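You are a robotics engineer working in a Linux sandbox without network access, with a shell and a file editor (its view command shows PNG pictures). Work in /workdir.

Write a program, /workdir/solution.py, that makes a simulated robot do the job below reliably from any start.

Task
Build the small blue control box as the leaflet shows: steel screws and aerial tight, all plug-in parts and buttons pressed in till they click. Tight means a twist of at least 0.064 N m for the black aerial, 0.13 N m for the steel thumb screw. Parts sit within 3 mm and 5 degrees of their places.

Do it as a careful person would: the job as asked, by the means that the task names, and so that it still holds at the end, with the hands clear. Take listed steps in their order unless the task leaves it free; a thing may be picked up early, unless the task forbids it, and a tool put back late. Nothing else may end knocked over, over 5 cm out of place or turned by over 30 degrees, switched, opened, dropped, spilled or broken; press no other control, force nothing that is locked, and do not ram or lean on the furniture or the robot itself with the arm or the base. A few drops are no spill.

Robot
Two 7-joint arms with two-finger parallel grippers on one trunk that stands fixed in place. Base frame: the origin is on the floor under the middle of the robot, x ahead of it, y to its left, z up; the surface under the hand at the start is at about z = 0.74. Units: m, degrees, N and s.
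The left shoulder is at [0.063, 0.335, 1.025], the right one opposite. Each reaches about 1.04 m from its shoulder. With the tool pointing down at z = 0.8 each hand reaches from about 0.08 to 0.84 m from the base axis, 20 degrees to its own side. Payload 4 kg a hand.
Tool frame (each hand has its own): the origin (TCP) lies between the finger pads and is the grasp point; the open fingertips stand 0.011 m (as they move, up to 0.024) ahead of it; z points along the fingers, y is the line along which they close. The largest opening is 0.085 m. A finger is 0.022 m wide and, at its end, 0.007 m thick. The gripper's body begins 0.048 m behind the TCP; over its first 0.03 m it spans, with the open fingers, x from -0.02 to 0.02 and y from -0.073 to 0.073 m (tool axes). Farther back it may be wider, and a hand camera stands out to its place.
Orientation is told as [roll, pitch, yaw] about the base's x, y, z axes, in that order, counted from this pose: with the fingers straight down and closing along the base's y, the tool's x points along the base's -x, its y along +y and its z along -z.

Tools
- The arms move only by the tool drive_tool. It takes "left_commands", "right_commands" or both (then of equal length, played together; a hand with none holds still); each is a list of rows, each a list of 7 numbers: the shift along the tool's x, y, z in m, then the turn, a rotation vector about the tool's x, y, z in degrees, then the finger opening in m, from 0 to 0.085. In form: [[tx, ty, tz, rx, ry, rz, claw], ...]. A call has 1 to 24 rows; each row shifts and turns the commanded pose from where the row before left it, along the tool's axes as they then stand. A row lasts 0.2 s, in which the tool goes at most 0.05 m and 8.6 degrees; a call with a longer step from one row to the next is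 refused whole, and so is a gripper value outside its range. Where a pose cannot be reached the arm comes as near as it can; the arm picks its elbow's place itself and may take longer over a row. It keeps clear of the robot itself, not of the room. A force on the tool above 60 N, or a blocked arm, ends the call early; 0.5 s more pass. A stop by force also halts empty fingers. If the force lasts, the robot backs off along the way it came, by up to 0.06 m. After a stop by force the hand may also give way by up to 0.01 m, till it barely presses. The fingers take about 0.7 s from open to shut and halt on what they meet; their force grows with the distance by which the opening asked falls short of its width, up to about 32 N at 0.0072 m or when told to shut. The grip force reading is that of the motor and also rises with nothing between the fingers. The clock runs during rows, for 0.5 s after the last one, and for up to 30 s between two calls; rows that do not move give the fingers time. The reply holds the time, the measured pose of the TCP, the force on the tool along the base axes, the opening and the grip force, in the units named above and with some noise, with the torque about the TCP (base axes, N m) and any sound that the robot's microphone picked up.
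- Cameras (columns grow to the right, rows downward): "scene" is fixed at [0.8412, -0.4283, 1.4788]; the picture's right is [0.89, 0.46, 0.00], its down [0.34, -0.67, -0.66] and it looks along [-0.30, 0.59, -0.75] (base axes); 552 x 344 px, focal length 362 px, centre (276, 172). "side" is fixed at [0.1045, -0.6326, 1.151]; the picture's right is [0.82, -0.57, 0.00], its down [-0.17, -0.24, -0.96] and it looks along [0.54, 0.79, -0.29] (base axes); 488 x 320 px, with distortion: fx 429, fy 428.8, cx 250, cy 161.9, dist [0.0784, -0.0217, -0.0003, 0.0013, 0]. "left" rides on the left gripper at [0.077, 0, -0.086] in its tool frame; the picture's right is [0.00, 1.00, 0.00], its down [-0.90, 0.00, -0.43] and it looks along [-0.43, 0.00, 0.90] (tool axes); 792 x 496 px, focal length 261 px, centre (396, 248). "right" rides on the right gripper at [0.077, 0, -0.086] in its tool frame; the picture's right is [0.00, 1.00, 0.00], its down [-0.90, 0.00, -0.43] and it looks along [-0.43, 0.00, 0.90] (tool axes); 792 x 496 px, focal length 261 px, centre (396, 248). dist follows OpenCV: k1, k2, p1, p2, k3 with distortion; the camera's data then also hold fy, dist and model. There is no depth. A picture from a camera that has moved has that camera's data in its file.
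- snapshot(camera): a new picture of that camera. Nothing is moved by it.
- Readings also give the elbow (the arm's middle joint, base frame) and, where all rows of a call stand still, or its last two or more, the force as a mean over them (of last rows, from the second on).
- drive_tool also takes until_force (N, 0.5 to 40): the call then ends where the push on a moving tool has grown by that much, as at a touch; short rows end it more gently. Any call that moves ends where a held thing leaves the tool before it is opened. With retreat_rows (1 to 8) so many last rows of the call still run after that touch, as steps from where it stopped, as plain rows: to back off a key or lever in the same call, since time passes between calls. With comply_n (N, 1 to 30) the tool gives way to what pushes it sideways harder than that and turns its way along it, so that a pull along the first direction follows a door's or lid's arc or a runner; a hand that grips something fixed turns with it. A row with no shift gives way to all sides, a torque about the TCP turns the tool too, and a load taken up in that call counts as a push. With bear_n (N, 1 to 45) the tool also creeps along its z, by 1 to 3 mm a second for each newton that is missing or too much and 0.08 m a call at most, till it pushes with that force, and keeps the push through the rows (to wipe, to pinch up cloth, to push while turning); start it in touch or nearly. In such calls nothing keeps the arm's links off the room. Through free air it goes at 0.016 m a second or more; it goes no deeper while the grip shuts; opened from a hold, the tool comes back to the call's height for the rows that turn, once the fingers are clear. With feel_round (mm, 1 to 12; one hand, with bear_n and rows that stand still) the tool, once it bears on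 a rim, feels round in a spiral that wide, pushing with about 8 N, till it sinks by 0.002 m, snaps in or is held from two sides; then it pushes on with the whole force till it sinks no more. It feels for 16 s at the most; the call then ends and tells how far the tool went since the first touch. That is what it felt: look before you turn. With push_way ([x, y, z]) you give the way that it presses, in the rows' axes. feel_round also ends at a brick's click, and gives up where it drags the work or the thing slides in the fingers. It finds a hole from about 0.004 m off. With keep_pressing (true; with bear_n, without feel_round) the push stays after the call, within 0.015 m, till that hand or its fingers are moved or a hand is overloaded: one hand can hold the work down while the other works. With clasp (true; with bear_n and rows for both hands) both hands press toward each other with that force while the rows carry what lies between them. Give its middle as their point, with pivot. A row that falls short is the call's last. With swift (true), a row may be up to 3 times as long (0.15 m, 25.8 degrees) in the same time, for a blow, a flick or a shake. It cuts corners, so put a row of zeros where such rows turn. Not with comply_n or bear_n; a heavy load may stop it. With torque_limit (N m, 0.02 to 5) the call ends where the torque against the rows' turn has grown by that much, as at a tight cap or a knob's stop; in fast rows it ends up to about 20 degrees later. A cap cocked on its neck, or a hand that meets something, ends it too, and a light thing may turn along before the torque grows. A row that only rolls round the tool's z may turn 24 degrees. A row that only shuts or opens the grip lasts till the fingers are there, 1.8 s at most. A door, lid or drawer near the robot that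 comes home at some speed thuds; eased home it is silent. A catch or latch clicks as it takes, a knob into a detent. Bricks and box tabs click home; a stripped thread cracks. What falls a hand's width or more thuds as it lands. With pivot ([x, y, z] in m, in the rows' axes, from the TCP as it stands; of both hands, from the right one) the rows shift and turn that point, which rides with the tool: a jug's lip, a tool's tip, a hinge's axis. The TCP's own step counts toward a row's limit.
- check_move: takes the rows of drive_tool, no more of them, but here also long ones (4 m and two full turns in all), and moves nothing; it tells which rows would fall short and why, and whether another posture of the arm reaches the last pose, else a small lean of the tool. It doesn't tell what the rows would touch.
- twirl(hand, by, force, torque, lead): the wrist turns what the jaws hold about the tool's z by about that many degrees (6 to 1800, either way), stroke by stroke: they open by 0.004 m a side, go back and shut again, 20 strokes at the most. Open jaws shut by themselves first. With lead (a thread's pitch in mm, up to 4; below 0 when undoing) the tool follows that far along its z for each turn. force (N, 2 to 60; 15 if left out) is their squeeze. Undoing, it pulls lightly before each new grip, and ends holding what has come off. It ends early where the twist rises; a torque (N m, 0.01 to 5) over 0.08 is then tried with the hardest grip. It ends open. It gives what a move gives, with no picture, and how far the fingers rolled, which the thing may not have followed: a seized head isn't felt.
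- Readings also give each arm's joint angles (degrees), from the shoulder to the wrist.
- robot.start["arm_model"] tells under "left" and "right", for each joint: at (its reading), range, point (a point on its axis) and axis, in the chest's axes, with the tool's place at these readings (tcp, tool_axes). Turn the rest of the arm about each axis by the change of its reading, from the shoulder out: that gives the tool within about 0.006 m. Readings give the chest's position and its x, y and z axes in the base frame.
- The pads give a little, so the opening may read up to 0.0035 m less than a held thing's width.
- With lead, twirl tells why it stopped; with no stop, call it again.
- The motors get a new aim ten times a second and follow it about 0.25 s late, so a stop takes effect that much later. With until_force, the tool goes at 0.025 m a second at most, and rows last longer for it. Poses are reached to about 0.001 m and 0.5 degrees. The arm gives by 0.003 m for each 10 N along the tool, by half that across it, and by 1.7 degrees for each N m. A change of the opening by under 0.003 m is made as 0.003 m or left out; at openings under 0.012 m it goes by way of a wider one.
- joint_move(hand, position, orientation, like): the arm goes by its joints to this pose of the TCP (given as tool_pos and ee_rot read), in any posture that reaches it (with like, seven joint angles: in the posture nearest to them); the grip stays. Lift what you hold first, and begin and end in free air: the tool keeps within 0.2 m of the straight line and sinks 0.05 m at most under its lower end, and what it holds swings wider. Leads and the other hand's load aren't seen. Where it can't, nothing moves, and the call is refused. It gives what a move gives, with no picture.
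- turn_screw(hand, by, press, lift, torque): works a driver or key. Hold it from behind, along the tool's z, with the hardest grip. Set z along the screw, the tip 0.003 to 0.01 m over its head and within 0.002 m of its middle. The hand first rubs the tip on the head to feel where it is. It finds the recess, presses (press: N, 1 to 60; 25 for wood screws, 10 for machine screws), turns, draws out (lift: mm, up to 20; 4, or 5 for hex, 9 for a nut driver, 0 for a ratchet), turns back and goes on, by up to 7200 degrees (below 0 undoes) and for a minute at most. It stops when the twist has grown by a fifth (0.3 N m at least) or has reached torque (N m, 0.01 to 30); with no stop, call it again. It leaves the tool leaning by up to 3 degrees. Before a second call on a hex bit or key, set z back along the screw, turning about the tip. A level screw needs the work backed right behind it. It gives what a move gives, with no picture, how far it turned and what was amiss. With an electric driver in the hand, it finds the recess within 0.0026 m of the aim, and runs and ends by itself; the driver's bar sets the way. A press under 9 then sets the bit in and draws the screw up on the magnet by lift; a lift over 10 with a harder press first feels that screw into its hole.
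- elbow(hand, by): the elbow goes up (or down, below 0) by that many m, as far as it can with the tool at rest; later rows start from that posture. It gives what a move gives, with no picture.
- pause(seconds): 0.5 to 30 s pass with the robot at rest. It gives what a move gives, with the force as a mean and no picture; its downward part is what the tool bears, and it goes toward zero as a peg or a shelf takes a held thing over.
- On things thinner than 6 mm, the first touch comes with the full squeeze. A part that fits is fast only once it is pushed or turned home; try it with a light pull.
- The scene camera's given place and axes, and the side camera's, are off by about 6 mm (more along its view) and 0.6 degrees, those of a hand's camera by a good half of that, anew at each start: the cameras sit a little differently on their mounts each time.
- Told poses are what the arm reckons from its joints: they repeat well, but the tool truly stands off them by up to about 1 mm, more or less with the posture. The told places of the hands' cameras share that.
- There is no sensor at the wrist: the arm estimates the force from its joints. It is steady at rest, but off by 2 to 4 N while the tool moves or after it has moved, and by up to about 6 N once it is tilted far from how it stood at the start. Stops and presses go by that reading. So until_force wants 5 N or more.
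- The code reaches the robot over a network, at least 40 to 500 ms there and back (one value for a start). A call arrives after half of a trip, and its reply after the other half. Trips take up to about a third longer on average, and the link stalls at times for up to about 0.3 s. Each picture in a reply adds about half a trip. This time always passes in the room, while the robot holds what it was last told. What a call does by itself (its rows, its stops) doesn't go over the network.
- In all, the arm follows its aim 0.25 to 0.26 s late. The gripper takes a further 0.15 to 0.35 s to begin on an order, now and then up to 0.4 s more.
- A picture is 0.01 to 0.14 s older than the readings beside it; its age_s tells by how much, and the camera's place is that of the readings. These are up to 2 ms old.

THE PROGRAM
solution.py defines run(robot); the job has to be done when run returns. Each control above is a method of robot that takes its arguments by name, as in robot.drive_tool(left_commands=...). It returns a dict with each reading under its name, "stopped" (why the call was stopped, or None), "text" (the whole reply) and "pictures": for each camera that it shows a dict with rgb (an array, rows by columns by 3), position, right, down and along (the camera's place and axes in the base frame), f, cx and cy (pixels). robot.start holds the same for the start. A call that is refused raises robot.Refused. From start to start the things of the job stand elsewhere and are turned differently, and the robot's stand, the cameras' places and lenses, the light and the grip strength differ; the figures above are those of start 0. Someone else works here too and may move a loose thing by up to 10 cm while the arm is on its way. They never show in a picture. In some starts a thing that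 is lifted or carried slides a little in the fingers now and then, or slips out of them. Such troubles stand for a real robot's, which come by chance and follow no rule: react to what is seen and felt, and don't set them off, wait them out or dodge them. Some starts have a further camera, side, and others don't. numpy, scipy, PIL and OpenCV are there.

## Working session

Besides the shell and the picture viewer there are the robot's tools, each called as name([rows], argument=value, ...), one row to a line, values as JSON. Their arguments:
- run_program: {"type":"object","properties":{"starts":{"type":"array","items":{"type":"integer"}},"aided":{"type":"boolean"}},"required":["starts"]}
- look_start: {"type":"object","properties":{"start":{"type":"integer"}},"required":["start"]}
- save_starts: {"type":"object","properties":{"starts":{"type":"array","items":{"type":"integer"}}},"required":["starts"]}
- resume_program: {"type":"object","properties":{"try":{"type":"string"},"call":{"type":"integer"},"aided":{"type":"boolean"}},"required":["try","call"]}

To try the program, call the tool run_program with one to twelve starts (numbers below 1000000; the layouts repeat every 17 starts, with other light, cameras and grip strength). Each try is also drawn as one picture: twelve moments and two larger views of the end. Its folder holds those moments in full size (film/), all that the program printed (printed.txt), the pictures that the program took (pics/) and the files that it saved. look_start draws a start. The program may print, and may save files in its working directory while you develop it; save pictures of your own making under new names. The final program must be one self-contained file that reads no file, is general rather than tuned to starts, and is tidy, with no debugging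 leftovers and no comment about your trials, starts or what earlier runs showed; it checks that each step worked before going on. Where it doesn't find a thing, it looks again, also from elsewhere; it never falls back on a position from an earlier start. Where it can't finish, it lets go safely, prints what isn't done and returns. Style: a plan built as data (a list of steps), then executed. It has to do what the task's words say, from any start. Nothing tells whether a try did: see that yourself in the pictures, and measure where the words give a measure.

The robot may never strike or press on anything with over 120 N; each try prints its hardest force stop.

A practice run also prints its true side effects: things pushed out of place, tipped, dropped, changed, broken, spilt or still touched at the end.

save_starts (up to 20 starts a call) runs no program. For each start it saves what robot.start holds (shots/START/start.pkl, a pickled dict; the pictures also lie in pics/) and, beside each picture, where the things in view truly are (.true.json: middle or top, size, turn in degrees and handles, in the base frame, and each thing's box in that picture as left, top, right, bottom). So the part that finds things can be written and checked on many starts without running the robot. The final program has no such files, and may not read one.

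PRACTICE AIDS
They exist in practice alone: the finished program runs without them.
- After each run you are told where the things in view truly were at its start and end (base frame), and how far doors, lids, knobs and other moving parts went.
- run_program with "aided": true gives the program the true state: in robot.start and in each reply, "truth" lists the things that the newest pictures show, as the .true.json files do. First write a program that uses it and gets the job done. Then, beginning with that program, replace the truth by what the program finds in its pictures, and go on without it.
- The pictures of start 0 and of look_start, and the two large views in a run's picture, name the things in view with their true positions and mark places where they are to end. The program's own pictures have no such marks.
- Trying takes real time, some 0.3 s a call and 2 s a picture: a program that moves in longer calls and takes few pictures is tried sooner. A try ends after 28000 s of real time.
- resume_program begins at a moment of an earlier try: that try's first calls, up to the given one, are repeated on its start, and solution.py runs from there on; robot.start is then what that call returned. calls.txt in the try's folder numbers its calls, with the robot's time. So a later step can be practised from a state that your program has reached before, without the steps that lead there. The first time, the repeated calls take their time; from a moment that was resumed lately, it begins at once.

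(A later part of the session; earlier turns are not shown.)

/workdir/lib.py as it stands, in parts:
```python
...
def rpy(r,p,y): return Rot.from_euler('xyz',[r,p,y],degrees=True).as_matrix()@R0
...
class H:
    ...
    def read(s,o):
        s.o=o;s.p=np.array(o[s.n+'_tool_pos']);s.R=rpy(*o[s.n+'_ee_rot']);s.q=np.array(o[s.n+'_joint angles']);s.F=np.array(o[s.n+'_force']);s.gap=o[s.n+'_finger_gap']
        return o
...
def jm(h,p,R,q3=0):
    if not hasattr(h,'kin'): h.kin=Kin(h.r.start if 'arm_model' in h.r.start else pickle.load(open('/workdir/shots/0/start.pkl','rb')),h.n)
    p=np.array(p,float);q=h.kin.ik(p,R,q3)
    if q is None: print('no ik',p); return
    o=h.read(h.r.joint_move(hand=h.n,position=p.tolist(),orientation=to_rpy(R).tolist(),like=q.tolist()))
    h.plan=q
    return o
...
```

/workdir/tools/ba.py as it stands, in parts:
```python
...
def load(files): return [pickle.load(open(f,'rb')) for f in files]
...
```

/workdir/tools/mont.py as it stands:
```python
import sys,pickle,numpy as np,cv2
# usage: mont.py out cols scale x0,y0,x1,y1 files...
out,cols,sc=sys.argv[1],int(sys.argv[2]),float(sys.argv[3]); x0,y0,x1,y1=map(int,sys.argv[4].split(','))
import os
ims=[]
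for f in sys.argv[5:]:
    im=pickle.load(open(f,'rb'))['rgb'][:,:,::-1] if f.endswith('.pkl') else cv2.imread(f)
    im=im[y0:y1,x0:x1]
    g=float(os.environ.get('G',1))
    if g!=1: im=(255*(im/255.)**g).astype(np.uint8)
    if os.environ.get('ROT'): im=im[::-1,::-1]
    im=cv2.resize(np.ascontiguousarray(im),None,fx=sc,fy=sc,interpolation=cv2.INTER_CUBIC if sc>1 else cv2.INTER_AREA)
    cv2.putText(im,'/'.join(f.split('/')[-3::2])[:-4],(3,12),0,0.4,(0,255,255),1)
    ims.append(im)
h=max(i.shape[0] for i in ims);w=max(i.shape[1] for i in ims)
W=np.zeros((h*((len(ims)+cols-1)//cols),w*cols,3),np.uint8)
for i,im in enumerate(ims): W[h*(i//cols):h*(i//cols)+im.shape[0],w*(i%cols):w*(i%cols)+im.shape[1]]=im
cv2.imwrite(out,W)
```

run_program(starts=[1,2,3,5,6,7,9,14,16,17], aided=true)

```text
start 1: the program ran to its end; ended at 128 s after 76 calls; force stops 0; side effects: none; picture: runs/017_start1/film.png
truly, at the start (base frame, m): blue control box middle [0.605, 0.06, 0.762], turned -90.0 degrees; circuit board middle [0.529, 0.217, 0.762], turned 23.0 degrees; blue box lid middle [0.426, 0.027, 0.756], turned -8.0 degrees; orange relay middle [0.421, 0.245, 0.753], turned -136.0 degrees; radio card middle [0.659, 0.277, 0.759], turned -93.0 degrees; battery pack middle [0.793, 0.343, 0.754], turned -57.0 degrees; steel thumb screw middle [0.733, -0.005, 0.752], turned 22.0 degrees; steel thumb screw middle [0.756, 0.187, 0.752], turned 105.0 degrees; marker tile middle [0.714, 0.061, 0.747], turned -78.0 degrees; green run button middle [0.728, 0.12, 0.747], turned 91.0 degrees; white home button middle [0.687, -0.076, 0.747], turned -66.0 degrees; black grip button middle [0.505, -0.151, 0.747], turned 5.0 degrees; red stop mushroom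 middle [0.416, -0.114, 0.754], turned -26.0 degrees; black aerial middle [0.696, 0.192, 0.791], turned -93.0 degrees; brass pinion middle [0.525, -0.345, 0.75], turned -90.0 degrees; board rest middle [0.5, 0.232, 0.746], turned -113.0 degrees
truly, at the end (base frame, m): blue control box middle [0.605, 0.06, 0.762], turned -90.0 degrees; circuit board middle [0.529, 0.218, 0.762], turned 23.0 degrees; blue box lid middle [0.432, 0.084, 0.756], turned -6.0 degrees; orange relay middle [0.422, 0.246, 0.753], turned -137.0 degrees; radio card middle [0.659, 0.277, 0.759], turned -93.0 degrees; battery pack middle [0.793, 0.343, 0.754], turned -57.0 degrees; steel thumb screw middle [0.733, -0.005, 0.752], turned 22.0 degrees; steel thumb screw middle [0.756, 0.187, 0.752], turned 105.0 degrees; marker tile middle [0.714, 0.061, 0.747], turned -78.0 degrees; green run button middle [0.728, 0.12, 0.747], turned 91.0 degrees; white home button middle [0.687, -0.076, 0.747], turned -66.0 degrees; black grip button middle [0.505, -0.15, 0.747], turned 6.0 degrees; red stop mushroom middle [0.417, -0.114, 0.754], turned -26.0 degrees; black aerial middle [0.696, 0.192, 0.791], turned -93.0 degrees; brass pinion middle [0.525, -0.345, 0.75], turned -90.0 degrees; gripper motor middle [0.525, -0.42, 0.764], turned -82.0 degrees
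circuit board t 27.3 gaps 0.0201 0.0201 0.0201 0.0201 41.6 slid [ 1. -0. -0.] yaw 0.0 tilt 0 [] 
orange relay t 49.5 gaps 0.022 0.022 0.022 0.022 41.7 slid [ 1. -0. -1.] yaw 0.0 tilt 0 [] 
  MOVED blue box lid [0.426, 0.027, 0.756] -8.0 -> [0.432, 0.083, 0.756] -6.0 0 t 60.1
blue box lid t 72.7 gaps 0.038 0.038 0.038 0.038 42.3 slid [ 0. -1. -0.] yaw 0.0 tilt 0 [] 
black grip button t 97.9 gaps 0.022 0.022 0.022 0.022 41.9 slid [-1. -0. -1.] yaw 0.0 tilt 0 [] 
red stop mushroom t 121.0 gaps 0.0372 0.0372 0.0372 0.0372 41.1 slid [ 1. -1. -0.] yaw 0.0 tilt 0 []

start 2: the program ran to its end; ended at 91 s after 61 calls; force stops 0; side effects: none; picture: runs/017_start2/film.png
truly, at the start (base frame, m): blue control box middle [0.674, 0.165, 0.762], turned -94.0 degrees; circuit board middle [0.513, 0.162, 0.75], turned -65.0 degrees; blue box lid middle [0.711, -0.026, 0.756], turned -80.0 degrees; orange relay middle [0.523, 0.263, 0.753], turned -112.0 degrees; radio card middle [0.733, 0.379, 0.759], turned -101.0 degrees; battery pack middle [0.794, 0.165, 0.754], turned -26.0 degrees; steel thumb screw middle [0.582, 0.471, 0.752], turned -127.0 degrees; steel thumb screw middle [0.554, 0.388, 0.752], turned -83.0 degrees; marker tile middle [0.609, -0.123, 0.747], turned -133.0 degrees; green run button middle [0.555, -0.013, 0.747], turned 30.0 degrees; white home button middle [0.786, 0.221, 0.747], turned 98.0 degrees; black grip button middle [0.767, -0.165, 0.747], turned -34.0 degrees; red stop mushroom middle [0.475, -0.127, 0.754], turned -11.0 degrees; black aerial middle [0.759, 0.29, 0.791], turned -101.0 degrees; board rest middle [0.58, 0.325, 0.746], turned -90.0 degrees; small parts holder middle [0.748, 0.348, 0.751], turned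 -101.0 degrees
truly, at the end (base frame, m): blue control box middle [0.674, 0.165, 0.762], turned -94.0 degrees; circuit board middle [0.513, 0.163, 0.75], turned -65.0 degrees; blue box lid middle [0.711, -0.026, 0.756], turned -80.0 degrees; orange relay middle [0.523, 0.263, 0.753], turned -112.0 degrees; radio card middle [0.733, 0.379, 0.759], turned -101.0 degrees; battery pack middle [0.794, 0.165, 0.754], turned -26.0 degrees; steel thumb screw middle [0.582, 0.471, 0.752], turned -127.0 degrees; steel thumb screw middle [0.554, 0.388, 0.752], turned -83.0 degrees; marker tile middle [0.609, -0.123, 0.747], turned -133.0 degrees; green run button middle [0.554, -0.014, 0.747], turned 29.0 degrees; white home button middle [0.786, 0.221, 0.747], turned 98.0 degrees; black grip button middle [0.767, -0.165, 0.747], turned -34.0 degrees; red stop mushroom middle [0.475, -0.128, 0.754], turned -11.0 degrees; black aerial middle [0.759, 0.29, 0.791], turned -101.0 degrees; brass pinion middle [0.575, -0.245, 0.75], turned -90.0 degrees; gripper motor middle [0.575, -0.32, 0.764], turned -82.0 degrees
circuit board t 24.4 gaps 0.0199 0.0199 0.0199 0.0199 30.2 slid [ 0. -1. -0.] yaw 0.0 tilt 0 [] 
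orange relay t 47.5 gaps 0.022 0.022 0.022 0.022 30.0 slid [-1.  1. -0.] yaw 0.0 tilt 0 [] 
green run button t 66.6 gaps 0.0217 0.0217 0.0217 0.0217 29.5 slid [ 0. -0. -1.] yaw 0.0 tilt 1 [] 
red stop mushroom t 85.8 gaps 0.0374 0.0374 0.0374 0.0374 29.7 slid [ 0.  0. -0.] yaw 0.0 tilt 0 []

start 3: the program ran to its end; ended at 130 s after 91 calls; force stops 0; side effects: none; picture: runs/017_start3/film.png
truly, at the start (base frame, m): blue control box middle [0.684, 0.02, 0.762], turned 176.0 degrees; circuit board middle [0.406, 0.214, 0.75], turned -94.0 degrees; blue box lid middle [0.495, -0.195, 0.756], turned -6.0 degrees; orange relay middle [0.537, 0.037, 0.753], turned -31.0 degrees; radio card middle [0.645, 0.283, 0.759], turned -116.0 degrees; battery pack middle [0.468, 0.318, 0.754], turned -136.0 degrees; steel thumb screw middle [0.739, 0.368, 0.752], turned 24.0 degrees; steel thumb screw middle [0.477, 0.108, 0.752], turned 180.0 degrees; marker tile middle [0.483, -0.037, 0.747], turned -103.0 degrees; green run button middle [0.496, -0.094, 0.747], turned -97.0 degrees; white home button middle [0.413, 0.031, 0.747], turned 11.0 degrees; black grip button middle [0.674, 0.119, 0.747], turned 94.0 degrees; red stop mushroom middle [0.661, -0.112, 0.754], turned -84.0 degrees; black aerial middle [0.647, 0.19, 0.791], turned -116.0 degrees; board rest middle [0.53, 0.225, 0.746], turned -90.0 degrees; small parts holder middle [0.651, 0.249, 0.751], turned -116.0 degrees
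truly, at the end (base frame, m): blue control box middle [0.684, 0.02, 0.762], turned 176.0 degrees; circuit board middle [0.406, 0.215, 0.75], turned -94.0 degrees; blue box lid middle [0.495, -0.195, 0.756], turned -6.0 degrees; orange relay middle [0.537, 0.037, 0.753], turned -31.0 degrees; radio card middle [0.645, 0.283, 0.759], turned -116.0 degrees; battery pack middle [0.468, 0.318, 0.754], turned -136.0 degrees; steel thumb screw middle [0.739, 0.368, 0.752], turned 24.0 degrees; steel thumb screw middle [0.477, 0.108, 0.752], turned 180.0 degrees; marker tile middle [0.483, -0.036, 0.747], turned -103.0 degrees; green run button middle [0.497, -0.095, 0.747], turned -98.0 degrees; white home button middle [0.413, 0.031, 0.747], turned 10.0 degrees; black grip button middle [0.674, 0.119, 0.747], turned 95.0 degrees; red stop mushroom middle [0.661, -0.112, 0.754], turned -84.0 degrees; black aerial middle [0.647, 0.19, 0.791], turned -116.0 degrees; small parts holder middle [0.651, 0.249, 0.751], turned -116.0 degrees; control box leaflet middle [0.886, 0.06, 0.873], turned -90.0 degrees
circuit board t 19.4 gaps 0.0201 0.0201 0.0201 0.0201 39.1 slid [ 0. -2. -1.] yaw -1.0 tilt 1 [] 
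orange relay t 41.0 gaps 0.0219 0.0219 0.0219 0.0219 39.4 slid [-0.  1.  0.] yaw 0.0 tilt 0 [] 
marker tile t 60.9 gaps 0.0261 0.0261 0.0261 0.0261 38.8 slid [-0.  0. -1.] yaw 0.0 tilt 0 [] 
green run button t 84.2 gaps 0.0216 0.0216 0.0216 0.0216 38.7 slid [ 0.  0. -0.] yaw -1.0 tilt 0 [] 
white home button t 102.5 gaps 0.0216 0.0216 0.0216 0.0216 38.5 slid [-0.  1. -2.] yaw -1.0 tilt 1 [] 
black grip button t 123.8 gaps 0.0219 0.0219 0.0219 0.0219 38.6 slid [ 0. -0. -2.] yaw 0.0 tilt 2 []

start 5: the program ran to its end; ended at 99 s after 76 calls; force stops 0; side effects: none; picture: runs/017_start5/film.png
truly, at the start (base frame, m): blue control box middle [0.675, 0.02, 0.762], turned -81.0 degrees; circuit board middle [0.452, -0.043, 0.75], turned -124.0 degrees; blue box lid middle [0.645, -0.189, 0.756], turned -69.0 degrees; orange relay middle [0.463, 0.08, 0.753], turned 127.0 degrees; radio card middle [0.741, 0.264, 0.759], turned -85.0 degrees; battery pack middle [0.571, 0.151, 0.754], turned -26.0 degrees; steel thumb screw middle [0.647, 0.293, 0.752], turned 84.0 degrees; steel thumb screw middle [0.477, 0.232, 0.752], turned -30.0 degrees; marker tile middle [0.792, 0.029, 0.747], turned -39.0 degrees; green run button middle [0.509, -0.014, 0.747], turned -178.0 degrees; white home button middle [0.651, 0.147, 0.747], turned 5.0 degrees; black grip button middle [0.513, -0.279, 0.747], turned -91.0 degrees; red stop mushroom middle [0.786, -0.061, 0.754], turned -41.0 degrees; black aerial middle [0.791, 0.185, 0.791], turned -85.0 degrees; board rest middle [0.58, 0.225, 0.746], turned -90.0 degrees; brass pinion middle [0.575, -0.345, 0.75], turned -90.0 degrees
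truly, at the end (base frame, m): blue control box middle [0.675, 0.02, 0.762], turned -81.0 degrees; circuit board middle [0.453, -0.043, 0.75], turned -124.0 degrees; blue box lid middle [0.645, -0.189, 0.756], turned -69.0 degrees; orange relay middle [0.462, 0.08, 0.753], turned 127.0 degrees; radio card middle [0.741, 0.264, 0.759], turned -85.0 degrees; battery pack middle [0.571, 0.15, 0.754], turned -26.0 degrees; steel thumb screw middle [0.647, 0.293, 0.752], turned 84.0 degrees; steel thumb screw middle [0.477, 0.232, 0.752], turned -30.0 degrees; marker tile middle [0.792, 0.029, 0.747], turned -39.0 degrees; green run button middle [0.509, -0.014, 0.747], turned -178.0 degrees; white home button middle [0.652, 0.146, 0.747], turned 5.0 degrees; black grip button middle [0.513, -0.279, 0.747], turned -91.0 degrees; red stop mushroom middle [0.786, -0.061, 0.754], turned -41.0 degrees; black aerial middle [0.791, 0.185, 0.791], turned -85.0 degrees; board rest middle [0.58, 0.225, 0.746], turned -90.0 degrees; small parts holder middle [0.764, 0.237, 0.751], turned -85.0 degrees
circuit board t 18.7 gaps 0.0199 0.0199 0.0199 0.0199 26.9 slid [ 1. -1.  0.] yaw 0.0 tilt 1 [] 
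orange relay t 38.2 gaps 0.0221 0.0221 0.0221 0.0221 26.8 slid [-0.  1.  0.] yaw 0.0 tilt 0 [] 
battery pack t 56.1 gaps 0.05 0.05 0.05 0.05 27.3 slid [ 1. -0.  0.] yaw 0.0 tilt 0 [] 
green run button t 74.7 gaps 0.0221 0.0221 0.0221 0.0221 27.1 slid [ 1. -1. -1.] yaw 0.0 tilt 1 [] 
white home button t 93.8 gaps 0.0221 0.0221 0.0221 0.0221 27.0 slid [ 1.  0. -1.] yaw 0.0 tilt 0 []

start 6: the program ran to its end; ended at 118 s after 76 calls; force stops 0; side effects: none; picture: runs/017_start6/film.png
truly, at the start (base frame, m): blue control box middle [0.402, 0.055, 0.762], turned -92.0 degrees; circuit board middle [0.465, 0.357, 0.75], turned -91.0 degrees; blue box lid middle [0.598, -0.229, 0.756], turned 1.0 degrees; orange relay middle [0.546, -0.044, 0.753], turned -79.0 degrees; radio card middle [0.673, 0.293, 0.759], turned -93.0 degrees; battery pack middle [0.591, 0.065, 0.754], turned -23.0 degrees; steel thumb screw middle [0.512, 0.155, 0.752], turned -95.0 degrees; steel thumb screw middle [0.462, 0.257, 0.752], turned 145.0 degrees; marker tile middle [0.601, 0.24, 0.747], turned 176.0 degrees; green run button middle [0.38, -0.197, 0.747], turned -139.0 degrees; white home button middle [0.441, -0.105, 0.747], turned 42.0 degrees; black grip button middle [0.575, -0.139, 0.747], turned 157.0 degrees; red stop mushroom middle [0.708, -0.039, 0.754], turned 158.0 degrees; black aerial middle [0.71, 0.208, 0.791], turned -93.0 degrees; board rest middle [0.53, 0.225, 0.746], turned -90.0 degrees; brass pinion middle [0.525, -0.345, 0.75], turned -90.0 degrees
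truly, at the end (base frame, m): blue control box middle [0.402, 0.055, 0.762], turned -92.0 degrees; circuit board middle [0.465, 0.357, 0.75], turned -91.0 degrees; blue box lid middle [0.598, -0.229, 0.756], turned 1.0 degrees; orange relay middle [0.545, -0.043, 0.753], turned -79.0 degrees; radio card middle [0.673, 0.293, 0.759], turned -93.0 degrees; battery pack middle [0.591, 0.065, 0.754], turned -23.0 degrees; steel thumb screw middle [0.512, 0.155, 0.752], turned -95.0 degrees; steel thumb screw middle [0.462, 0.257, 0.752], turned 145.0 degrees; marker tile middle [0.6, 0.24, 0.747], turned 176.0 degrees; green run button middle [0.38, -0.196, 0.747], turned -139.0 degrees; white home button middle [0.44, -0.105, 0.747], turned 42.0 degrees; black grip button middle [0.575, -0.139, 0.747], turned 157.0 degrees; red stop mushroom middle [0.708, -0.039, 0.754], turned 158.0 degrees; black aerial middle [0.71, 0.208, 0.791], turned -93.0 degrees; brass pinion middle [0.525, -0.345, 0.75], turned -90.0 degrees; gripper motor middle [0.525, -0.42, 0.764], turned -82.0 degrees
orange relay t 22.9 gaps 0.022 0.022 0.022 0.022 29.9 slid [ 0.  0. -1.] yaw 0.0 tilt 0 [] 
battery pack t 46.2 gaps 0.0502 0.0502 0.0502 0.0502 29.7 slid [-0. -1. -0.] yaw 0.0 tilt 0 [] 
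marker tile t 67.0 gaps 0.0258 0.0258 0.0258 0.0258 30.2 slid [-0.  0. -0.] yaw 0.0 tilt 0 [] 
green run button t 91.4 gaps 0.022 0.022 0.022 0.022 29.5 slid [-0. -0. -2.] yaw 0.0 tilt 1 [] 
white home button t 111.8 gaps 0.022 0.022 0.022 0.022 30.1 slid [-0. -0. -1.] yaw 1.0 tilt 0 []

start 7: the program ran to its end; ended at 179 s after 121 calls; force stops 0; side effects: none; picture: runs/017_start7/film.png
truly, at the start (base frame, m): blue control box middle [0.697, 0.054, 0.762], turned 120.0 degrees; circuit board middle [0.422, 0.011, 0.75], turned -171.0 degrees; blue box lid middle [0.639, -0.181, 0.756], turned -68.0 degrees; orange relay middle [0.617, 0.225, 0.753], turned -15.0 degrees; radio card middle [0.719, 0.28, 0.759], turned -100.0 degrees; battery pack middle [0.424, 0.209, 0.754], turned -105.0 degrees; steel thumb screw middle [0.581, -0.04, 0.752], turned -7.0 degrees; steel thumb screw middle [0.434, 0.146, 0.752], turned 171.0 degrees; marker tile middle [0.548, 0.13, 0.747], turned 149.0 degrees; green run button middle [0.498, 0.047, 0.747], turned 104.0 degrees; white home button middle [0.553, 0.035, 0.747], turned -15.0 degrees; black grip button middle [0.446, -0.067, 0.747], turned -166.0 degrees; red stop mushroom middle [0.494, -0.145, 0.754], turned -139.0 degrees; black aerial middle [0.747, 0.191, 0.791], turned -100.0 degrees; brass pinion middle [0.525, -0.345, 0.75], turned -90.0 degrees; toothed jaw middle [0.601, -0.357, 0.773], turned -85.0 degrees
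truly, at the end (base frame, m): blue control box middle [0.697, 0.054, 0.762], turned 120.0 degrees; circuit board middle [0.422, 0.011, 0.75], turned -171.0 degrees; blue box lid middle [0.639, -0.181, 0.756], turned -68.0 degrees; orange relay middle [0.617, 0.226, 0.753], turned -15.0 degrees; radio card middle [0.719, 0.28, 0.759], turned -100.0 degrees; battery pack middle [0.424, 0.209, 0.754], turned -105.0 degrees; steel thumb screw middle [0.581, -0.04, 0.752], turned -7.0 degrees; steel thumb screw middle [0.434, 0.146, 0.752], turned 171.0 degrees; marker tile middle [0.549, 0.13, 0.747], turned 149.0 degrees; green run button middle [0.507, 0.044, 0.751], turned 179.0 degrees; white home button middle [0.553, 0.035, 0.747], turned -15.0 degrees; black grip button middle [0.446, -0.067, 0.747], turned -167.0 degrees; red stop mushroom middle [0.494, -0.144, 0.754], turned -138.0 degrees; black aerial middle [0.747, 0.191, 0.791], turned -100.0 degrees; brass pinion middle [0.525, -0.345, 0.75], turned -90.0 degrees; toothed jaw middle [0.601, -0.357, 0.773], turned -85.0 degrees
circuit board t 21.1 gaps 0.0201 0.0201 0.0201 0.0201 29.2 slid [0. 0. 0.] yaw 0.0 tilt 0 [] 
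orange relay t 42.7 gaps 0.0219 0.0219 0.0219 0.0219 28.9 slid [-0. -0. -1.] yaw 0.0 tilt 0 [] 
battery pack t 66.0 gaps 0.0501 0.0501 0.0501 0.0501 28.3 slid [-0.  0.  0.] yaw 0.0 tilt 0 [] 
marker tile t 89.4 gaps 0.0261 0.0261 0.0261 0.0261 29.2 slid [-0. -0. -1.] yaw 0.0 tilt 0 [] 
green run button t 110.4 gaps 0.0216 0.0216 0.0195 0.0195 20.4 slid [ -0.  -1. -45.] yaw 8.0 tilt 26 [] 
white home button t 130.5 gaps 0.0216 0.0216 0.0216 0.0216 28.5 slid [ 0. -1. -0.] yaw 0.0 tilt 0 [] 
black grip button t 151.2 gaps 0.0216 0.0216 0.0216 0.0216 29.2 slid [ 0.  0. -0.] yaw 0.0 tilt 0 [] 
red stop mushroom t 172.7 gaps 0.0375 0.0375 0.0375 0.0375 28.6 slid [ 1.  0. -0.] yaw 1.0 tilt 0 []

start 9: the program ran to its end; ended at 89 s after 61 calls; force stops 0; side effects: none; picture: runs/017_start9/film.png
truly, at the start (base frame, m): blue control box middle [0.567, 0.075, 0.762], turned -174.0 degrees; circuit board middle [0.729, 0.008, 0.75], turned 14.0 degrees; blue box lid middle [0.675, -0.161, 0.756], turned -101.0 degrees; orange relay middle [0.464, 0.181, 0.753], turned -16.0 degrees; radio card middle [0.692, 0.243, 0.759], turned -87.0 degrees; battery pack middle [0.607, 0.341, 0.754], turned 3.0 degrees; steel thumb screw middle [0.683, 0.096, 0.752], turned 27.0 degrees; steel thumb screw middle [0.642, 0.191, 0.752], turned -90.0 degrees; marker tile middle [0.417, 0.053, 0.747], turned 134.0 degrees; green run button middle [0.731, 0.108, 0.747], turned -128.0 degrees; white home button middle [0.488, -0.096, 0.747], turned -161.0 degrees; black grip button middle [0.506, -0.169, 0.747], turned 37.0 degrees; red stop mushroom middle [0.562, -0.149, 0.754], turned -5.0 degrees; black aerial middle [0.739, 0.163, 0.791], turned -87.0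 degrees; board rest middle [0.53, 0.225, 0.746], turned -90.0 degrees; brass pinion middle [0.525, -0.345, 0.75], turned -90.0 degrees
truly, at the end (base frame, m): blue control box middle [0.567, 0.075, 0.762], turned -174.0 degrees; circuit board middle [0.729, 0.008, 0.75], turned 14.0 degrees; blue box lid middle [0.675, -0.161, 0.756], turned -101.0 degrees; orange relay middle [0.464, 0.181, 0.753], turned -15.0 degrees; radio card middle [0.692, 0.243, 0.759], turned -87.0 degrees; battery pack middle [0.607, 0.341, 0.754], turned 3.0 degrees; steel thumb screw middle [0.683, 0.096, 0.752], turned 27.0 degrees; steel thumb screw middle [0.642, 0.191, 0.752], turned -90.0 degrees; marker tile middle [0.417, 0.052, 0.747], turned 134.0 degrees; green run button middle [0.731, 0.108, 0.747], turned -128.0 degrees; white home button middle [0.488, -0.096, 0.747], turned -160.0 degrees; black grip button middle [0.507, -0.169, 0.747], turned 37.0 degrees; red stop mushroom middle [0.562, -0.149, 0.754], turned -5.0 degrees; black aerial middle [0.739, 0.163, 0.791], turned -87.0 degrees; brass pinion middle [0.525, -0.345, 0.75], turned -90.0 degrees; toothed jaw middle [0.601, -0.357, 0.773], turned -85.0 degrees
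orange relay t 22.5 gaps 0.0219 0.0219 0.0219 0.0219 33.7 slid [-1. -1.  0.] yaw 0.0 tilt 1 [] 
marker tile t 41.1 gaps 0.0261 0.0261 0.0261 0.0261 33.6 slid [ 0.  1. -1.] yaw 0.0 tilt 0 [] 
white home button t 62.0 gaps 0.0219 0.0219 0.0219 0.0219 34.0 slid [ 0. -0. -1.] yaw 1.0 tilt 0 [] 
black grip button t 83.2 gaps 0.0219 0.0219 0.0219 0.0219 34.3 slid [-0.  0. -1.] yaw 0.0 tilt 1 []

start 14: the program ran to its end; ended at 155 s after 106 calls; force stops 0; side effects: none; picture: runs/017_start14/film.png
truly, at the start (base frame, m): blue control box middle [0.643, 0.198, 0.762], turned 176.0 degrees; circuit board middle [0.369, 0.211, 0.75], turned 161.0 degrees; blue box lid middle [0.72, -0.118, 0.756], turned 98.0 degrees; orange relay middle [0.529, 0.381, 0.753], turned 73.0 degrees; radio card middle [0.714, 0.412, 0.759], turned -120.0 degrees; battery pack middle [0.493, 0.132, 0.754], turned -130.0 degrees; steel thumb screw middle [0.806, 0.303, 0.752], turned -64.0 degrees; steel thumb screw middle [0.589, 0.448, 0.752], turned 129.0 degrees; marker tile middle [0.452, 0.042, 0.747], turned 82.0 degrees; green run button middle [0.494, -0.003, 0.747], turned -105.0 degrees; white home button middle [0.624, 0.068, 0.747], turned -114.0 degrees; black grip button middle [0.522, -0.118, 0.747], turned 102.0 degrees; red stop mushroom middle [0.593, 0.011, 0.754], turned 117.0 degrees; black aerial middle [0.708, 0.319, 0.791], turned -120.0 degrees; small parts holder middle [0.717, 0.378, 0.751], turned -120.0 degrees; board rest middle [0.456, 0.203, 0.746], turned -92.0 degrees
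truly, at the end (base frame, m): blue control box middle [0.643, 0.198, 0.762], turned 176.0 degrees; circuit board middle [0.369, 0.21, 0.75], turned 161.0 degrees; blue box lid middle [0.72, -0.118, 0.756], turned 98.0 degrees; orange relay middle [0.529, 0.381, 0.753], turned 73.0 degrees; radio card middle [0.714, 0.412, 0.759], turned -120.0 degrees; battery pack middle [0.492, 0.132, 0.754], turned -130.0 degrees; steel thumb screw middle [0.806, 0.303, 0.752], turned -64.0 degrees; steel thumb screw middle [0.589, 0.448, 0.752], turned 129.0 degrees; marker tile middle [0.452, 0.042, 0.747], turned 82.0 degrees; green run button middle [0.493, -0.003, 0.747], turned -105.0 degrees; white home button middle [0.625, 0.068, 0.747], turned -114.0 degrees; black grip button middle [0.523, -0.118, 0.747], turned 102.0 degrees; red stop mushroom middle [0.592, 0.011, 0.754], turned 117.0 degrees; black aerial middle [0.708, 0.319, 0.791], turned -120.0 degrees; board rest middle [0.456, 0.203, 0.746], turned -92.0 degrees; brass pinion middle [0.575, -0.245, 0.75], turned -90.0 degrees
circuit board t 23.1 gaps 0.02 0.02 0.02 0.02 39.6 slid [-1.  0.  1.] yaw 0.0 tilt 2 [] 
battery pack t 44.4 gaps 0.05 0.05 0.05 0.05 39.4 slid [-0.  0.  0.] yaw 0.0 tilt 0 [] 
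marker tile t 69.1 gaps 0.026 0.026 0.026 0.026 39.8 slid [-0.  1. -1.] yaw 0.0 tilt 0 [] 
green run button t 90.5 gaps 0.0216 0.0216 0.0216 0.0216 39.7 slid [-1.  0. -1.] yaw 0.0 tilt 0 [] 
white home button t 109.9 gaps 0.0216 0.0216 0.0216 0.0216 40.2 slid [-0.  0. -1.] yaw 0.0 tilt 0 [] 
black grip button t 129.7 gaps 0.0216 0.0216 0.0216 0.0216 40.0 slid [ 1. -1. -2.] yaw 0.0 tilt 0 [] 
red stop mushroom t 149.5 gaps 0.0376 0.0376 0.0376 0.0372 39.6 slid [-0.  0. -1.] yaw 0.0 tilt 0 []

start 16: the program ran to its end; ended at 118 s after 76 calls; force stops 0; side effects: none; picture: runs/017_start16/film.png
truly, at the start (base frame, m): blue control box middle [0.604, 0.07, 0.762], turned -86.0 degrees; circuit board middle [0.469, 0.081, 0.75], turned -116.0 degrees; blue box lid middle [0.685, -0.21, 0.756], turned -85.0 degrees; orange relay middle [0.466, 0.26, 0.753], turned 137.0 degrees; radio card middle [0.686, 0.291, 0.759], turned -84.0 degrees; battery pack middle [0.565, 0.288, 0.754], turned 106.0 degrees; steel thumb screw middle [0.788, 0.308, 0.752], turned 47.0 degrees; steel thumb screw middle [0.669, -0.053, 0.752], turned -168.0 degrees; marker tile middle [0.473, -0.003, 0.747], turned -67.0 degrees; green run button middle [0.723, 0.116, 0.747], turned -110.0 degrees; white home button middle [0.52, -0.091, 0.747], turned -60.0 degrees; black grip button middle [0.581, -0.162, 0.747], turned 22.0 degrees; red stop mushroom middle [0.513, -0.221, 0.754], turned 167.0 degrees; black aerial middle [0.737, 0.213, 0.791], turned -84.0 degrees; brass pinion middle [0.525, -0.345, 0.75], turned -90.0 degrees; board rest middle [0.53, 0.225, 0.746], turned -90.0 degrees
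truly, at the end (base frame, m): blue control box middle [0.604, 0.07, 0.762], turned -86.0 degrees; circuit board middle [0.469, 0.081, 0.75], turned -116.0 degrees; blue box lid middle [0.685, -0.21, 0.756], turned -85.0 degrees; orange relay middle [0.466, 0.261, 0.753], turned 137.0 degrees; radio card middle [0.686, 0.291, 0.759], turned -84.0 degrees; battery pack middle [0.566, 0.287, 0.754], turned 106.0 degrees; steel thumb screw middle [0.788, 0.308, 0.752], turned 47.0 degrees; steel thumb screw middle [0.669, -0.053, 0.752], turned -168.0 degrees; marker tile middle [0.474, -0.004, 0.747], turned -67.0 degrees; green run button middle [0.723, 0.116, 0.747], turned -110.0 degrees; white home button middle [0.502, -0.036, 0.747], turned -54.0 degrees; black grip button middle [0.581, -0.162, 0.747], turned 22.0 degrees; red stop mushroom middle [0.513, -0.221, 0.754], turned 167.0 degrees; black aerial middle [0.737, 0.213, 0.791], turned -84.0 degrees; board rest middle [0.53, 0.225, 0.746], turned -90.0 degrees; brass pinion middle [0.525, -0.345, 0.75], turned -90.0 degrees
circuit board t 28.5 gaps 0.02 0.02 0.02 0.02 22.9 slid [-0. -1. -0.] yaw 0.0 tilt 0 [] 
orange relay t 50.0 gaps 0.022 0.022 0.022 0.022 23.3 slid [-1. -1. -0.] yaw 0.0 tilt 0 [] 
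battery pack t 71.0 gaps 0.0501 0.0501 0.0501 0.0501 23.1 slid [ 0. -1.  0.] yaw 0.0 tilt 0 [] 
marker tile t 90.3 gaps 0.026 0.026 0.026 0.026 22.8 slid [ 1.  0. -0.] yaw 0.0 tilt 0 [] 
  MOVED white home button [0.52, -0.091, 0.747] -60.0 -> [0.502, -0.035, 0.747] -54.0 0 t 101.8
white home button t 112.1 gaps 0.022 0.022 0.022 0.022 23.0 slid [ 0.  1. -2.] yaw 0.0 tilt 1 []

start 17: the program ran to its end; ended at 127 s after 91 calls; force stops 0; side effects: none; picture: runs/017_start17/film.png
truly, at the start (base frame, m): blue control box middle [0.6, 0.059, 0.762], turned -88.0 degrees; circuit board middle [0.435, 0.255, 0.75], turned 138.0 degrees; blue box lid middle [0.622, -0.136, 0.756], turned -91.0 degrees; orange relay middle [0.408, 0.013, 0.753], turned -117.0 degrees; radio card middle [0.694, 0.285, 0.759], turned -95.0 degrees; battery pack middle [0.455, 0.112, 0.754], turned -77.0 degrees; steel thumb screw middle [0.522, 0.33, 0.752], turned -149.0 degrees; steel thumb screw middle [0.633, 0.369, 0.752], turned 15.0 degrees; marker tile middle [0.737, 0.082, 0.747], turned -90.0 degrees; green run button middle [0.515, -0.066, 0.747], turned -106.0 degrees; white home button middle [0.695, -0.023, 0.747], turned -151.0 degrees; black grip button middle [0.459, 0.172, 0.747], turned -23.0 degrees; red stop mushroom middle [0.495, 0.016, 0.754], turned -73.0 degrees; black aerial middle [0.729, 0.199, 0.791], turned -95.0 degrees; board rest middle [0.53, 0.225, 0.746], turned -90.0 degrees; brass pinion middle [0.525, -0.345, 0.75], turned -90.0 degrees
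truly, at the end (base frame, m): blue control box middle [0.6, 0.059, 0.762], turned -88.0 degrees; circuit board middle [0.435, 0.256, 0.75], turned 138.0 degrees; blue box lid middle [0.622, -0.136, 0.756], turned -91.0 degrees; orange relay middle [0.409, 0.012, 0.753], turned -117.0 degrees; radio card middle [0.694, 0.285, 0.759], turned -95.0 degrees; battery pack middle [0.455, 0.113, 0.754], turned -77.0 degrees; steel thumb screw middle [0.522, 0.33, 0.752], turned -149.0 degrees; steel thumb screw middle [0.633, 0.369, 0.752], turned 15.0 degrees; marker tile middle [0.737, 0.082, 0.747], turned -90.0 degrees; green run button middle [0.514, -0.067, 0.747], turned -106.0 degrees; white home button middle [0.695, -0.023, 0.747], turned -151.0 degrees; black grip button middle [0.46, 0.172, 0.747], turned -25.0 degrees; red stop mushroom middle [0.496, 0.015, 0.754], turned -73.0 degrees; black aerial middle [0.729, 0.199, 0.791], turned -95.0 degrees; board rest middle [0.53, 0.225, 0.746], turned -90.0 degrees; brass pinion middle [0.525, -0.345, 0.75], turned -90.0 degrees
circuit board t 21.9 gaps 0.0199 0.0199 0.0199 0.0199 21.9 slid [-0.  1.  1.] yaw 0.0 tilt 0 [] 
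orange relay t 41.0 gaps 0.022 0.022 0.022 0.022 21.2 slid [ 0. -0.  0.] yaw 0.0 tilt 1 [] 
battery pack t 59.8 gaps 0.05 0.05 0.05 0.05 21.2 slid [-1. -0. -0.] yaw 0.0 tilt 0 [] 
green run button t 82.0 gaps 0.022 0.022 0.022 0.022 21.9 slid [-1.  0. -1.] yaw 0.0 tilt 0 [] 
black grip button t 101.0 gaps 0.0217 0.0217 0.0217 0.0217 21.9 slid [ 0.  1. -1.] yaw -1.0 tilt 1 [] 
red stop mushroom t 121.2 gaps 0.0374 0.0374 0.0374 0.0374 21.7 slid [-1.  1.  0.] yaw 0.0 tilt 0 []
```

```bash
cd /workdir && ls runs/017_start7/pics/*.png | sed -n 12,16p; f=$(ls runs/017_start7/pics/*left.png | sed -n 13,15p); G=0.8 python tools/mont.py view/m.png 3 2 240,200,560,496 $f; sed -n 60,76p runs/017_start7/calls.txt | tr '\n' ';'
```

```text
runs/017_start7/pics/052_left.png
runs/017_start7/pics/058_left.png
runs/017_start7/pics/062_left.png
runs/017_start7/pics/071_left.png
runs/017_start7/pics/077_left.png
60 95.0 s drive_tool;61 95.2 s snapshot;62 98.2 s joint_move;63 99.5 s drive_tool;64 99.7 s snapshot;65 100.9 s drive_tool;66 103.4 s drive_tool;67 104.8 s drive_tool;68 106.3 s drive_tool;69 108.3 s joint_move;70 110.4 s joint_move;71 110.5 s snapshot;72 111.9 s drive_tool;73 113.4 s drive_tool;74 114.7 s drive_tool;75 116.1 s drive_tool;76 116.3 s snapshot;
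```

View /workdir/view/m.png

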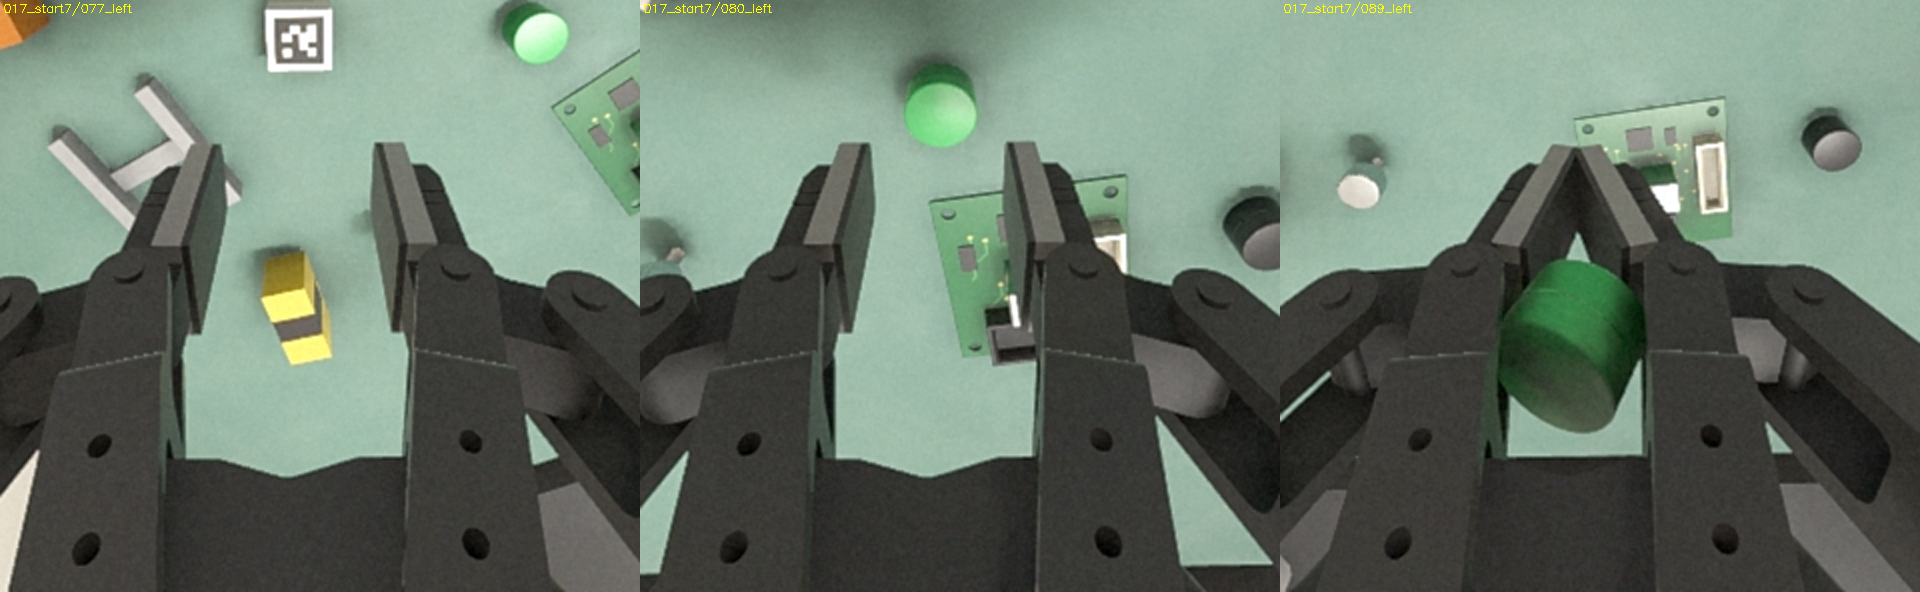

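```bash
cd /workdir && python - <<'E'
import pickle,json,glob,numpy as np
np.set_printoptions(suppress=True,precision=2,linewidth=220)
for s in range(17):
    d=pickle.load(open(f'shots/{s}/start.pkl','rb'))
    T={}
    for f in glob.glob(f'shots/{s}/pics/*.true.json'):
        t=json.load(open(f)); t=t['things'] if isinstance(t,dict) else t
        for x in t: T[x['name']]=x
    g=lambda n:(T[n]['centre'][:2],T[n]['yaw']) if n in T else None
    print(s,np.array(d['left_tool_pos']),np.array(d['left_ee_rot']).round(0),np.array(d['left_joint angles']).round(0),np.array(d['right_tool_pos']),np.array(d['right_joint angles']).round(0),'leaf',g('control box leaflet'),'pin',g('brass pinion')[0] if g('brass pinion') else '')
print(T.keys()); print(T['control box leaflet'])
m=d['arm_model']['left']; print(m['range'],d['arm_model']['right']['range'])
E
cat > solution.py <<'E'
import sys; sys.path.insert(0,'/workdir')
from phys import *
def run(robot):
    L=H(robot,'left');R=rpy(0,0,-90);rng=np.random.default_rng(0)
    def err(p): return np.r_[(L.p-p)*1e3,Rot.from_matrix(L.R@R.T).as_rotvec(degrees=True)].round(1)
    def rows(d,n,hold=0,**k): L.rows([[*(R.T@d/n),0,0,0,.03]]*n+[[0,0,0,0,0,0,.03]]*hold,**k)
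    for i in range(4):
        p=np.array([rng.uniform(.4,.68),rng.uniform(.05,.25),.9]);jm(L,p,R);out=[err(p)]
        L.read(robot.pause(seconds=2));out.append(err(p))
        pic=robot.snapshot(camera='left')['pictures']['left'];print('cam-tool',((np.array(pic['position'])-L.p)*1e3-L.R@[76.8,0,-86.2]).round(1))
        d=np.array([0,0,-.04]);rows(d,2);p=p+d;out.append(err(p))
        L.read(robot.pause(seconds=2));out.append(err(p))
        d=np.array([.0007,-.0007,0]);rows(d,1,1);p=p+d;out.append(err(p))
        d=np.array([0,0,-.01]);rows(d,5);p=p+d;out.append(err(p))
        d=np.array([0,0,-.005]);rows(d,5,until_force=6);p=p+d;out.append(err(p))
        for n,o in zip('jm pause down40 pause nudge down10 down5'.split(),out): print(n,o,end='; ')
        print()
E
```

```text
0 [0.51 0.36 0.99] [0. 0. 0.] [  29.   28.   50.   90.  -22.   73. -155.] [ 0.51 -0.17  1.04] [ -6.  30. -42.  76.  19.  82. 145.] leaf None pin 
1 [0.41 0.21 1.08] [-0.  0.  0.] [  1.   9. -22.  90.   3.  81. 157.] [ 0.52 -0.16  1.03] [ -3.  31. -41.  74.  20.  81. 144.] leaf None pin [0.525, -0.345]
2 [0.54 0.4  1.02] [0. 0. 0.] [  12.   27.   33.   80.  -15.   77. -159.] [ 0.45 -0.07  1.03] [ 23.  24. -16.  79.   6.  78. 142.] leaf None pin 
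3 [0.5  0.21 1.03] [0. 0. 0.] [-16.  28. -50.  82.  22.  79. 146.] [ 0.44 -0.14  1.07] [ -2.  20. -40.  83.  13.  82. 141.] leaf None pin 
4 [0.5  0.21 1.  ] [0. 0. 0.] [-16.  32. -51.  85.  25.  75. 142.] [ 0.51 -0.18  1.02] [ -9.  32. -48.  79.  24.  79. 142.] leaf None pin [0.625, -0.245]
5 [0.48 0.25 1.01] [ 0. -0.  0.] [-18.  24. -42.  90.  17.  72. 154.] [ 0.52 -0.14  1.02] [ -0.  33. -40.  74.  20.  80. 142.] leaf None pin [0.575, -0.345]
6 [0.42 0.18 1.09] [0. 0. 0.] [ -0.  14. -30.  85.   7.  83. 150.] [ 0.43 -0.15  1.06] [ -6.  20. -44.  86.  14.  79. 141.] leaf None pin [0.525, -0.345]
7 [0.53 0.32 1.03] [0. 0. 0.] [  37.   31.   61.   82.  -27.   83. -156.] [ 0.5  -0.21  0.99] [-19.  34. -57.  87.  29.  75. 139.] leaf None pin [0.525, -0.345]
8 [0.51 0.31 1.02] [ 0. -0.  0.] [  41.   30.   63.   87.  -27.   80. -156.] [ 0.45 -0.11  1.04] [  9.  23. -32.  82.  12.  78. 139.] leaf None pin 
9 [0.5  0.22 1.05] [ 0. -0.  0.] [-11.  24. -38.  81.  15.  80. 153.] [ 0.53 -0.12  0.99] [  5.  35. -34.  75.  19.  76. 141.] leaf None pin [0.525, -0.345]
10 [0.5  0.34 1.09] [0. 0. 0.] [  20.   18.   31.   78.   -9.   86. -170.] [ 0.52 -0.15  1.03] [  1.  31. -36.  74.  18.  80. 144.] leaf None pin [0.525, -0.345]
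11 [0.47 0.26 1.  ] [ 0. -0.  0.] [-23.  24. -45.  93.  18.  70. 154.] [ 0.45 -0.08  1.05] [ 21.  24. -19.  77.   8.  81. 141.] leaf None pin 
12 [0.46 0.36 1.09] [ 0.  0. -0.] [  42.   20.   66.   86.  -18.   86. -155.] [ 0.38 -0.03  1.05] [ 38.  18.  -7.  84.   2.  78. 135.] leaf None pin [0.575, -0.245]
13 [0.45 0.3  1.05] [-0. -0. -0.] [-128.  -48.  -74.   91.  -47.  102. -131.] [ 0.53 -0.11  0.99] [  5.  35. -35.  74.  20.  77. 140.] leaf None pin [0.525, -0.345]
14 [0.55 0.42 0.99] [ 0. -0.  0.] [  26.   39.   66.   82.  -35.   82. -140.] [ 0.37 -0.06  1.04] [ 33.  16. -11.  90.   3.  74. 135.] leaf None pin 
15 [0.51 0.36 1.07] [ 0. -0.  0.] [  30.   24.   53.   78.  -20.   86. -158.] [ 0.53 -0.12  1.02] [  7.  33. -31.  71.  16.  80. 144.] leaf None pin [0.575, -0.295]
16 [0.46 0.28 1.07] [ 0. -0.  0.] [  57.   24.   76.   89.  -24.   85. -161.] [ 0.52 -0.15  1.01] [ -0.  32. -36.  77.  19.  77. 144.] leaf None pin [0.525, -0.345]
dict_keys(['blue control box', 'circuit board', 'blue box lid', 'orange relay', 'radio card', 'battery pack', 'steel thumb screw', 'marker tile', 'green run button', 'white home button', 'black grip button', 'red stop mushroom', 'black aerial', 'brass pinion', 'board rest'])Traceback (most recent call last):
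  File "<stdin>", line 11, in <module>
KeyError: 'control box leaflet'
```

run_program(starts=[17], aided=true)

```text
start 17: the program ran to its end; ended at 63 s after 32 calls; force stops 0; side effects: none; picture: runs/018_start17/film.png
truly, at the start (base frame, m): blue control box middle [0.6, 0.059, 0.762], turned -88.0 degrees; circuit board middle [0.435, 0.255, 0.75], turned 138.0 degrees; blue box lid middle [0.622, -0.136, 0.756], turned -91.0 degrees; orange relay middle [0.408, 0.013, 0.753], turned -117.0 degrees; radio card middle [0.694, 0.285, 0.759], turned -95.0 degrees; battery pack middle [0.455, 0.112, 0.754], turned -77.0 degrees; steel thumb screw middle [0.522, 0.33, 0.752], turned -149.0 degrees; steel thumb screw middle [0.633, 0.369, 0.752], turned 15.0 degrees; marker tile middle [0.737, 0.082, 0.747], turned -90.0 degrees; green run button middle [0.515, -0.066, 0.747], turned -106.0 degrees; white home button middle [0.695, -0.023, 0.747], turned -151.0 degrees; black grip button middle [0.459, 0.172, 0.747], turned -23.0 degrees; red stop mushroom middle [0.495, 0.016, 0.754], turned -73.0 degrees; black aerial middle [0.729, 0.199, 0.791], turned -95.0 degrees; board rest middle [0.53, 0.225, 0.746], turned -90.0 degrees; brass pinion middle [0.525, -0.345, 0.75], turned -90.0 degrees
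truly, at the end (base frame, m): blue control box middle [0.6, 0.059, 0.762], turned -88.0 degrees; circuit board middle [0.435, 0.255, 0.75], turned 138.0 degrees; blue box lid middle [0.622, -0.136, 0.756], turned -91.0 degrees; orange relay middle [0.408, 0.013, 0.753], turned -117.0 degrees; radio card middle [0.694, 0.285, 0.759], turned -95.0 degrees; battery pack middle [0.455, 0.112, 0.754], turned -77.0 degrees; steel thumb screw middle [0.522, 0.33, 0.752], turned -149.0 degrees; steel thumb screw middle [0.633, 0.369, 0.752], turned 15.0 degrees; marker tile middle [0.737, 0.082, 0.747], turned -90.0 degrees; green run button middle [0.515, -0.066, 0.747], turned -106.0 degrees; white home button middle [0.695, -0.023, 0.747], turned -151.0 degrees; black grip button middle [0.459, 0.172, 0.747], turned -23.0 degrees; red stop mushroom middle [0.495, 0.016, 0.754], turned -73.0 degrees; black aerial middle [0.729, 0.199, 0.791], turned -95.0 degrees; board rest middle [0.53, 0.225, 0.746], turned -90.0 degrees; small parts holder middle [0.712, 0.256, 0.751], turned -95.0 degrees
cam-tool [-0.5  0.   0.2]
jm [-0.  -0.2  0.  -0.1 -0.1 -0.1]; pause [ 0.1 -0.1  0.1 -0.1 -0.2 -0.1]; down40 [ 0.2 -0.5 -0.5  0.   0.1 -0.1]; pause [ 0.2 -0.5 -0.3  0.   0.1 -0.1]; nudge [-0.2 -0.4 -0.4  0.   0.1 -0.1]; down10 [-0.1  0.3 -0.4 -0.   0.1 -0. ]; down5 [-0.   0.1 -0.1  0.   0.1 -0.1]; 
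cam-tool [-0.2  0.4 -0. ]
jm [-0.5 -0.2  0.3 -0.  -0.1 -0.1]; pause [ 0.  -0.1  0.   0.   0.  -0.1]; down40 [ 0.  -0.  -0.1  0.   0.1 -0.1]; pause [-0.1  0.1 -0.1  0.   0.  -0.1]; nudge [ 0.3  0.2 -0.1  0.   0.  -0.1]; down10 [-0.2  0.2 -0.2  0.   0.1 -0.1]; down5 [ 0.1 -0.   0.   0.   0.1 -0.1]; 
cam-tool [-0.3  0.1  0.2]
jm [ 0.5  0.4 -0.3 -0.   0.2 -0. ]; pause [ 0.4  0.  -0.2  0.   0.2 -0.1]; down40 [-0.1 -0.3 -0.3  0.   0.2 -0.1]; pause [-0.  -0.4  0.2  0.   0.1 -0.1]; nudge [-0.7  0.3  0.2  0.   0.2 -0.1]; down10 [-0.3 -0.2  0.   0.   0.2 -0.1]; down5 [ 0.2 -0.1  0.1  0.   0.2 -0.1]; 
cam-tool [-0.5  0.4 -0.2]
jm [ 0.4  0.2  0.8 -0.  -0.1 -0.1]; pause [ 0.5  0.2  0.3  0.   0.1 -0.1]; down40 [-0.1  0.2  0.3  0.   0.2 -0.1]; pause [ 0.1  0.1  0.1  0.   0.1 -0.1]; nudge [-0.1 -0.3  0.1  0.   0.1 -0.1]; down10 [ 0.  -0.3  0.1  0.   0.1 -0.1]; down5 [-0.1 -0.1 -0.1  0.   0.2 -0.1];
```

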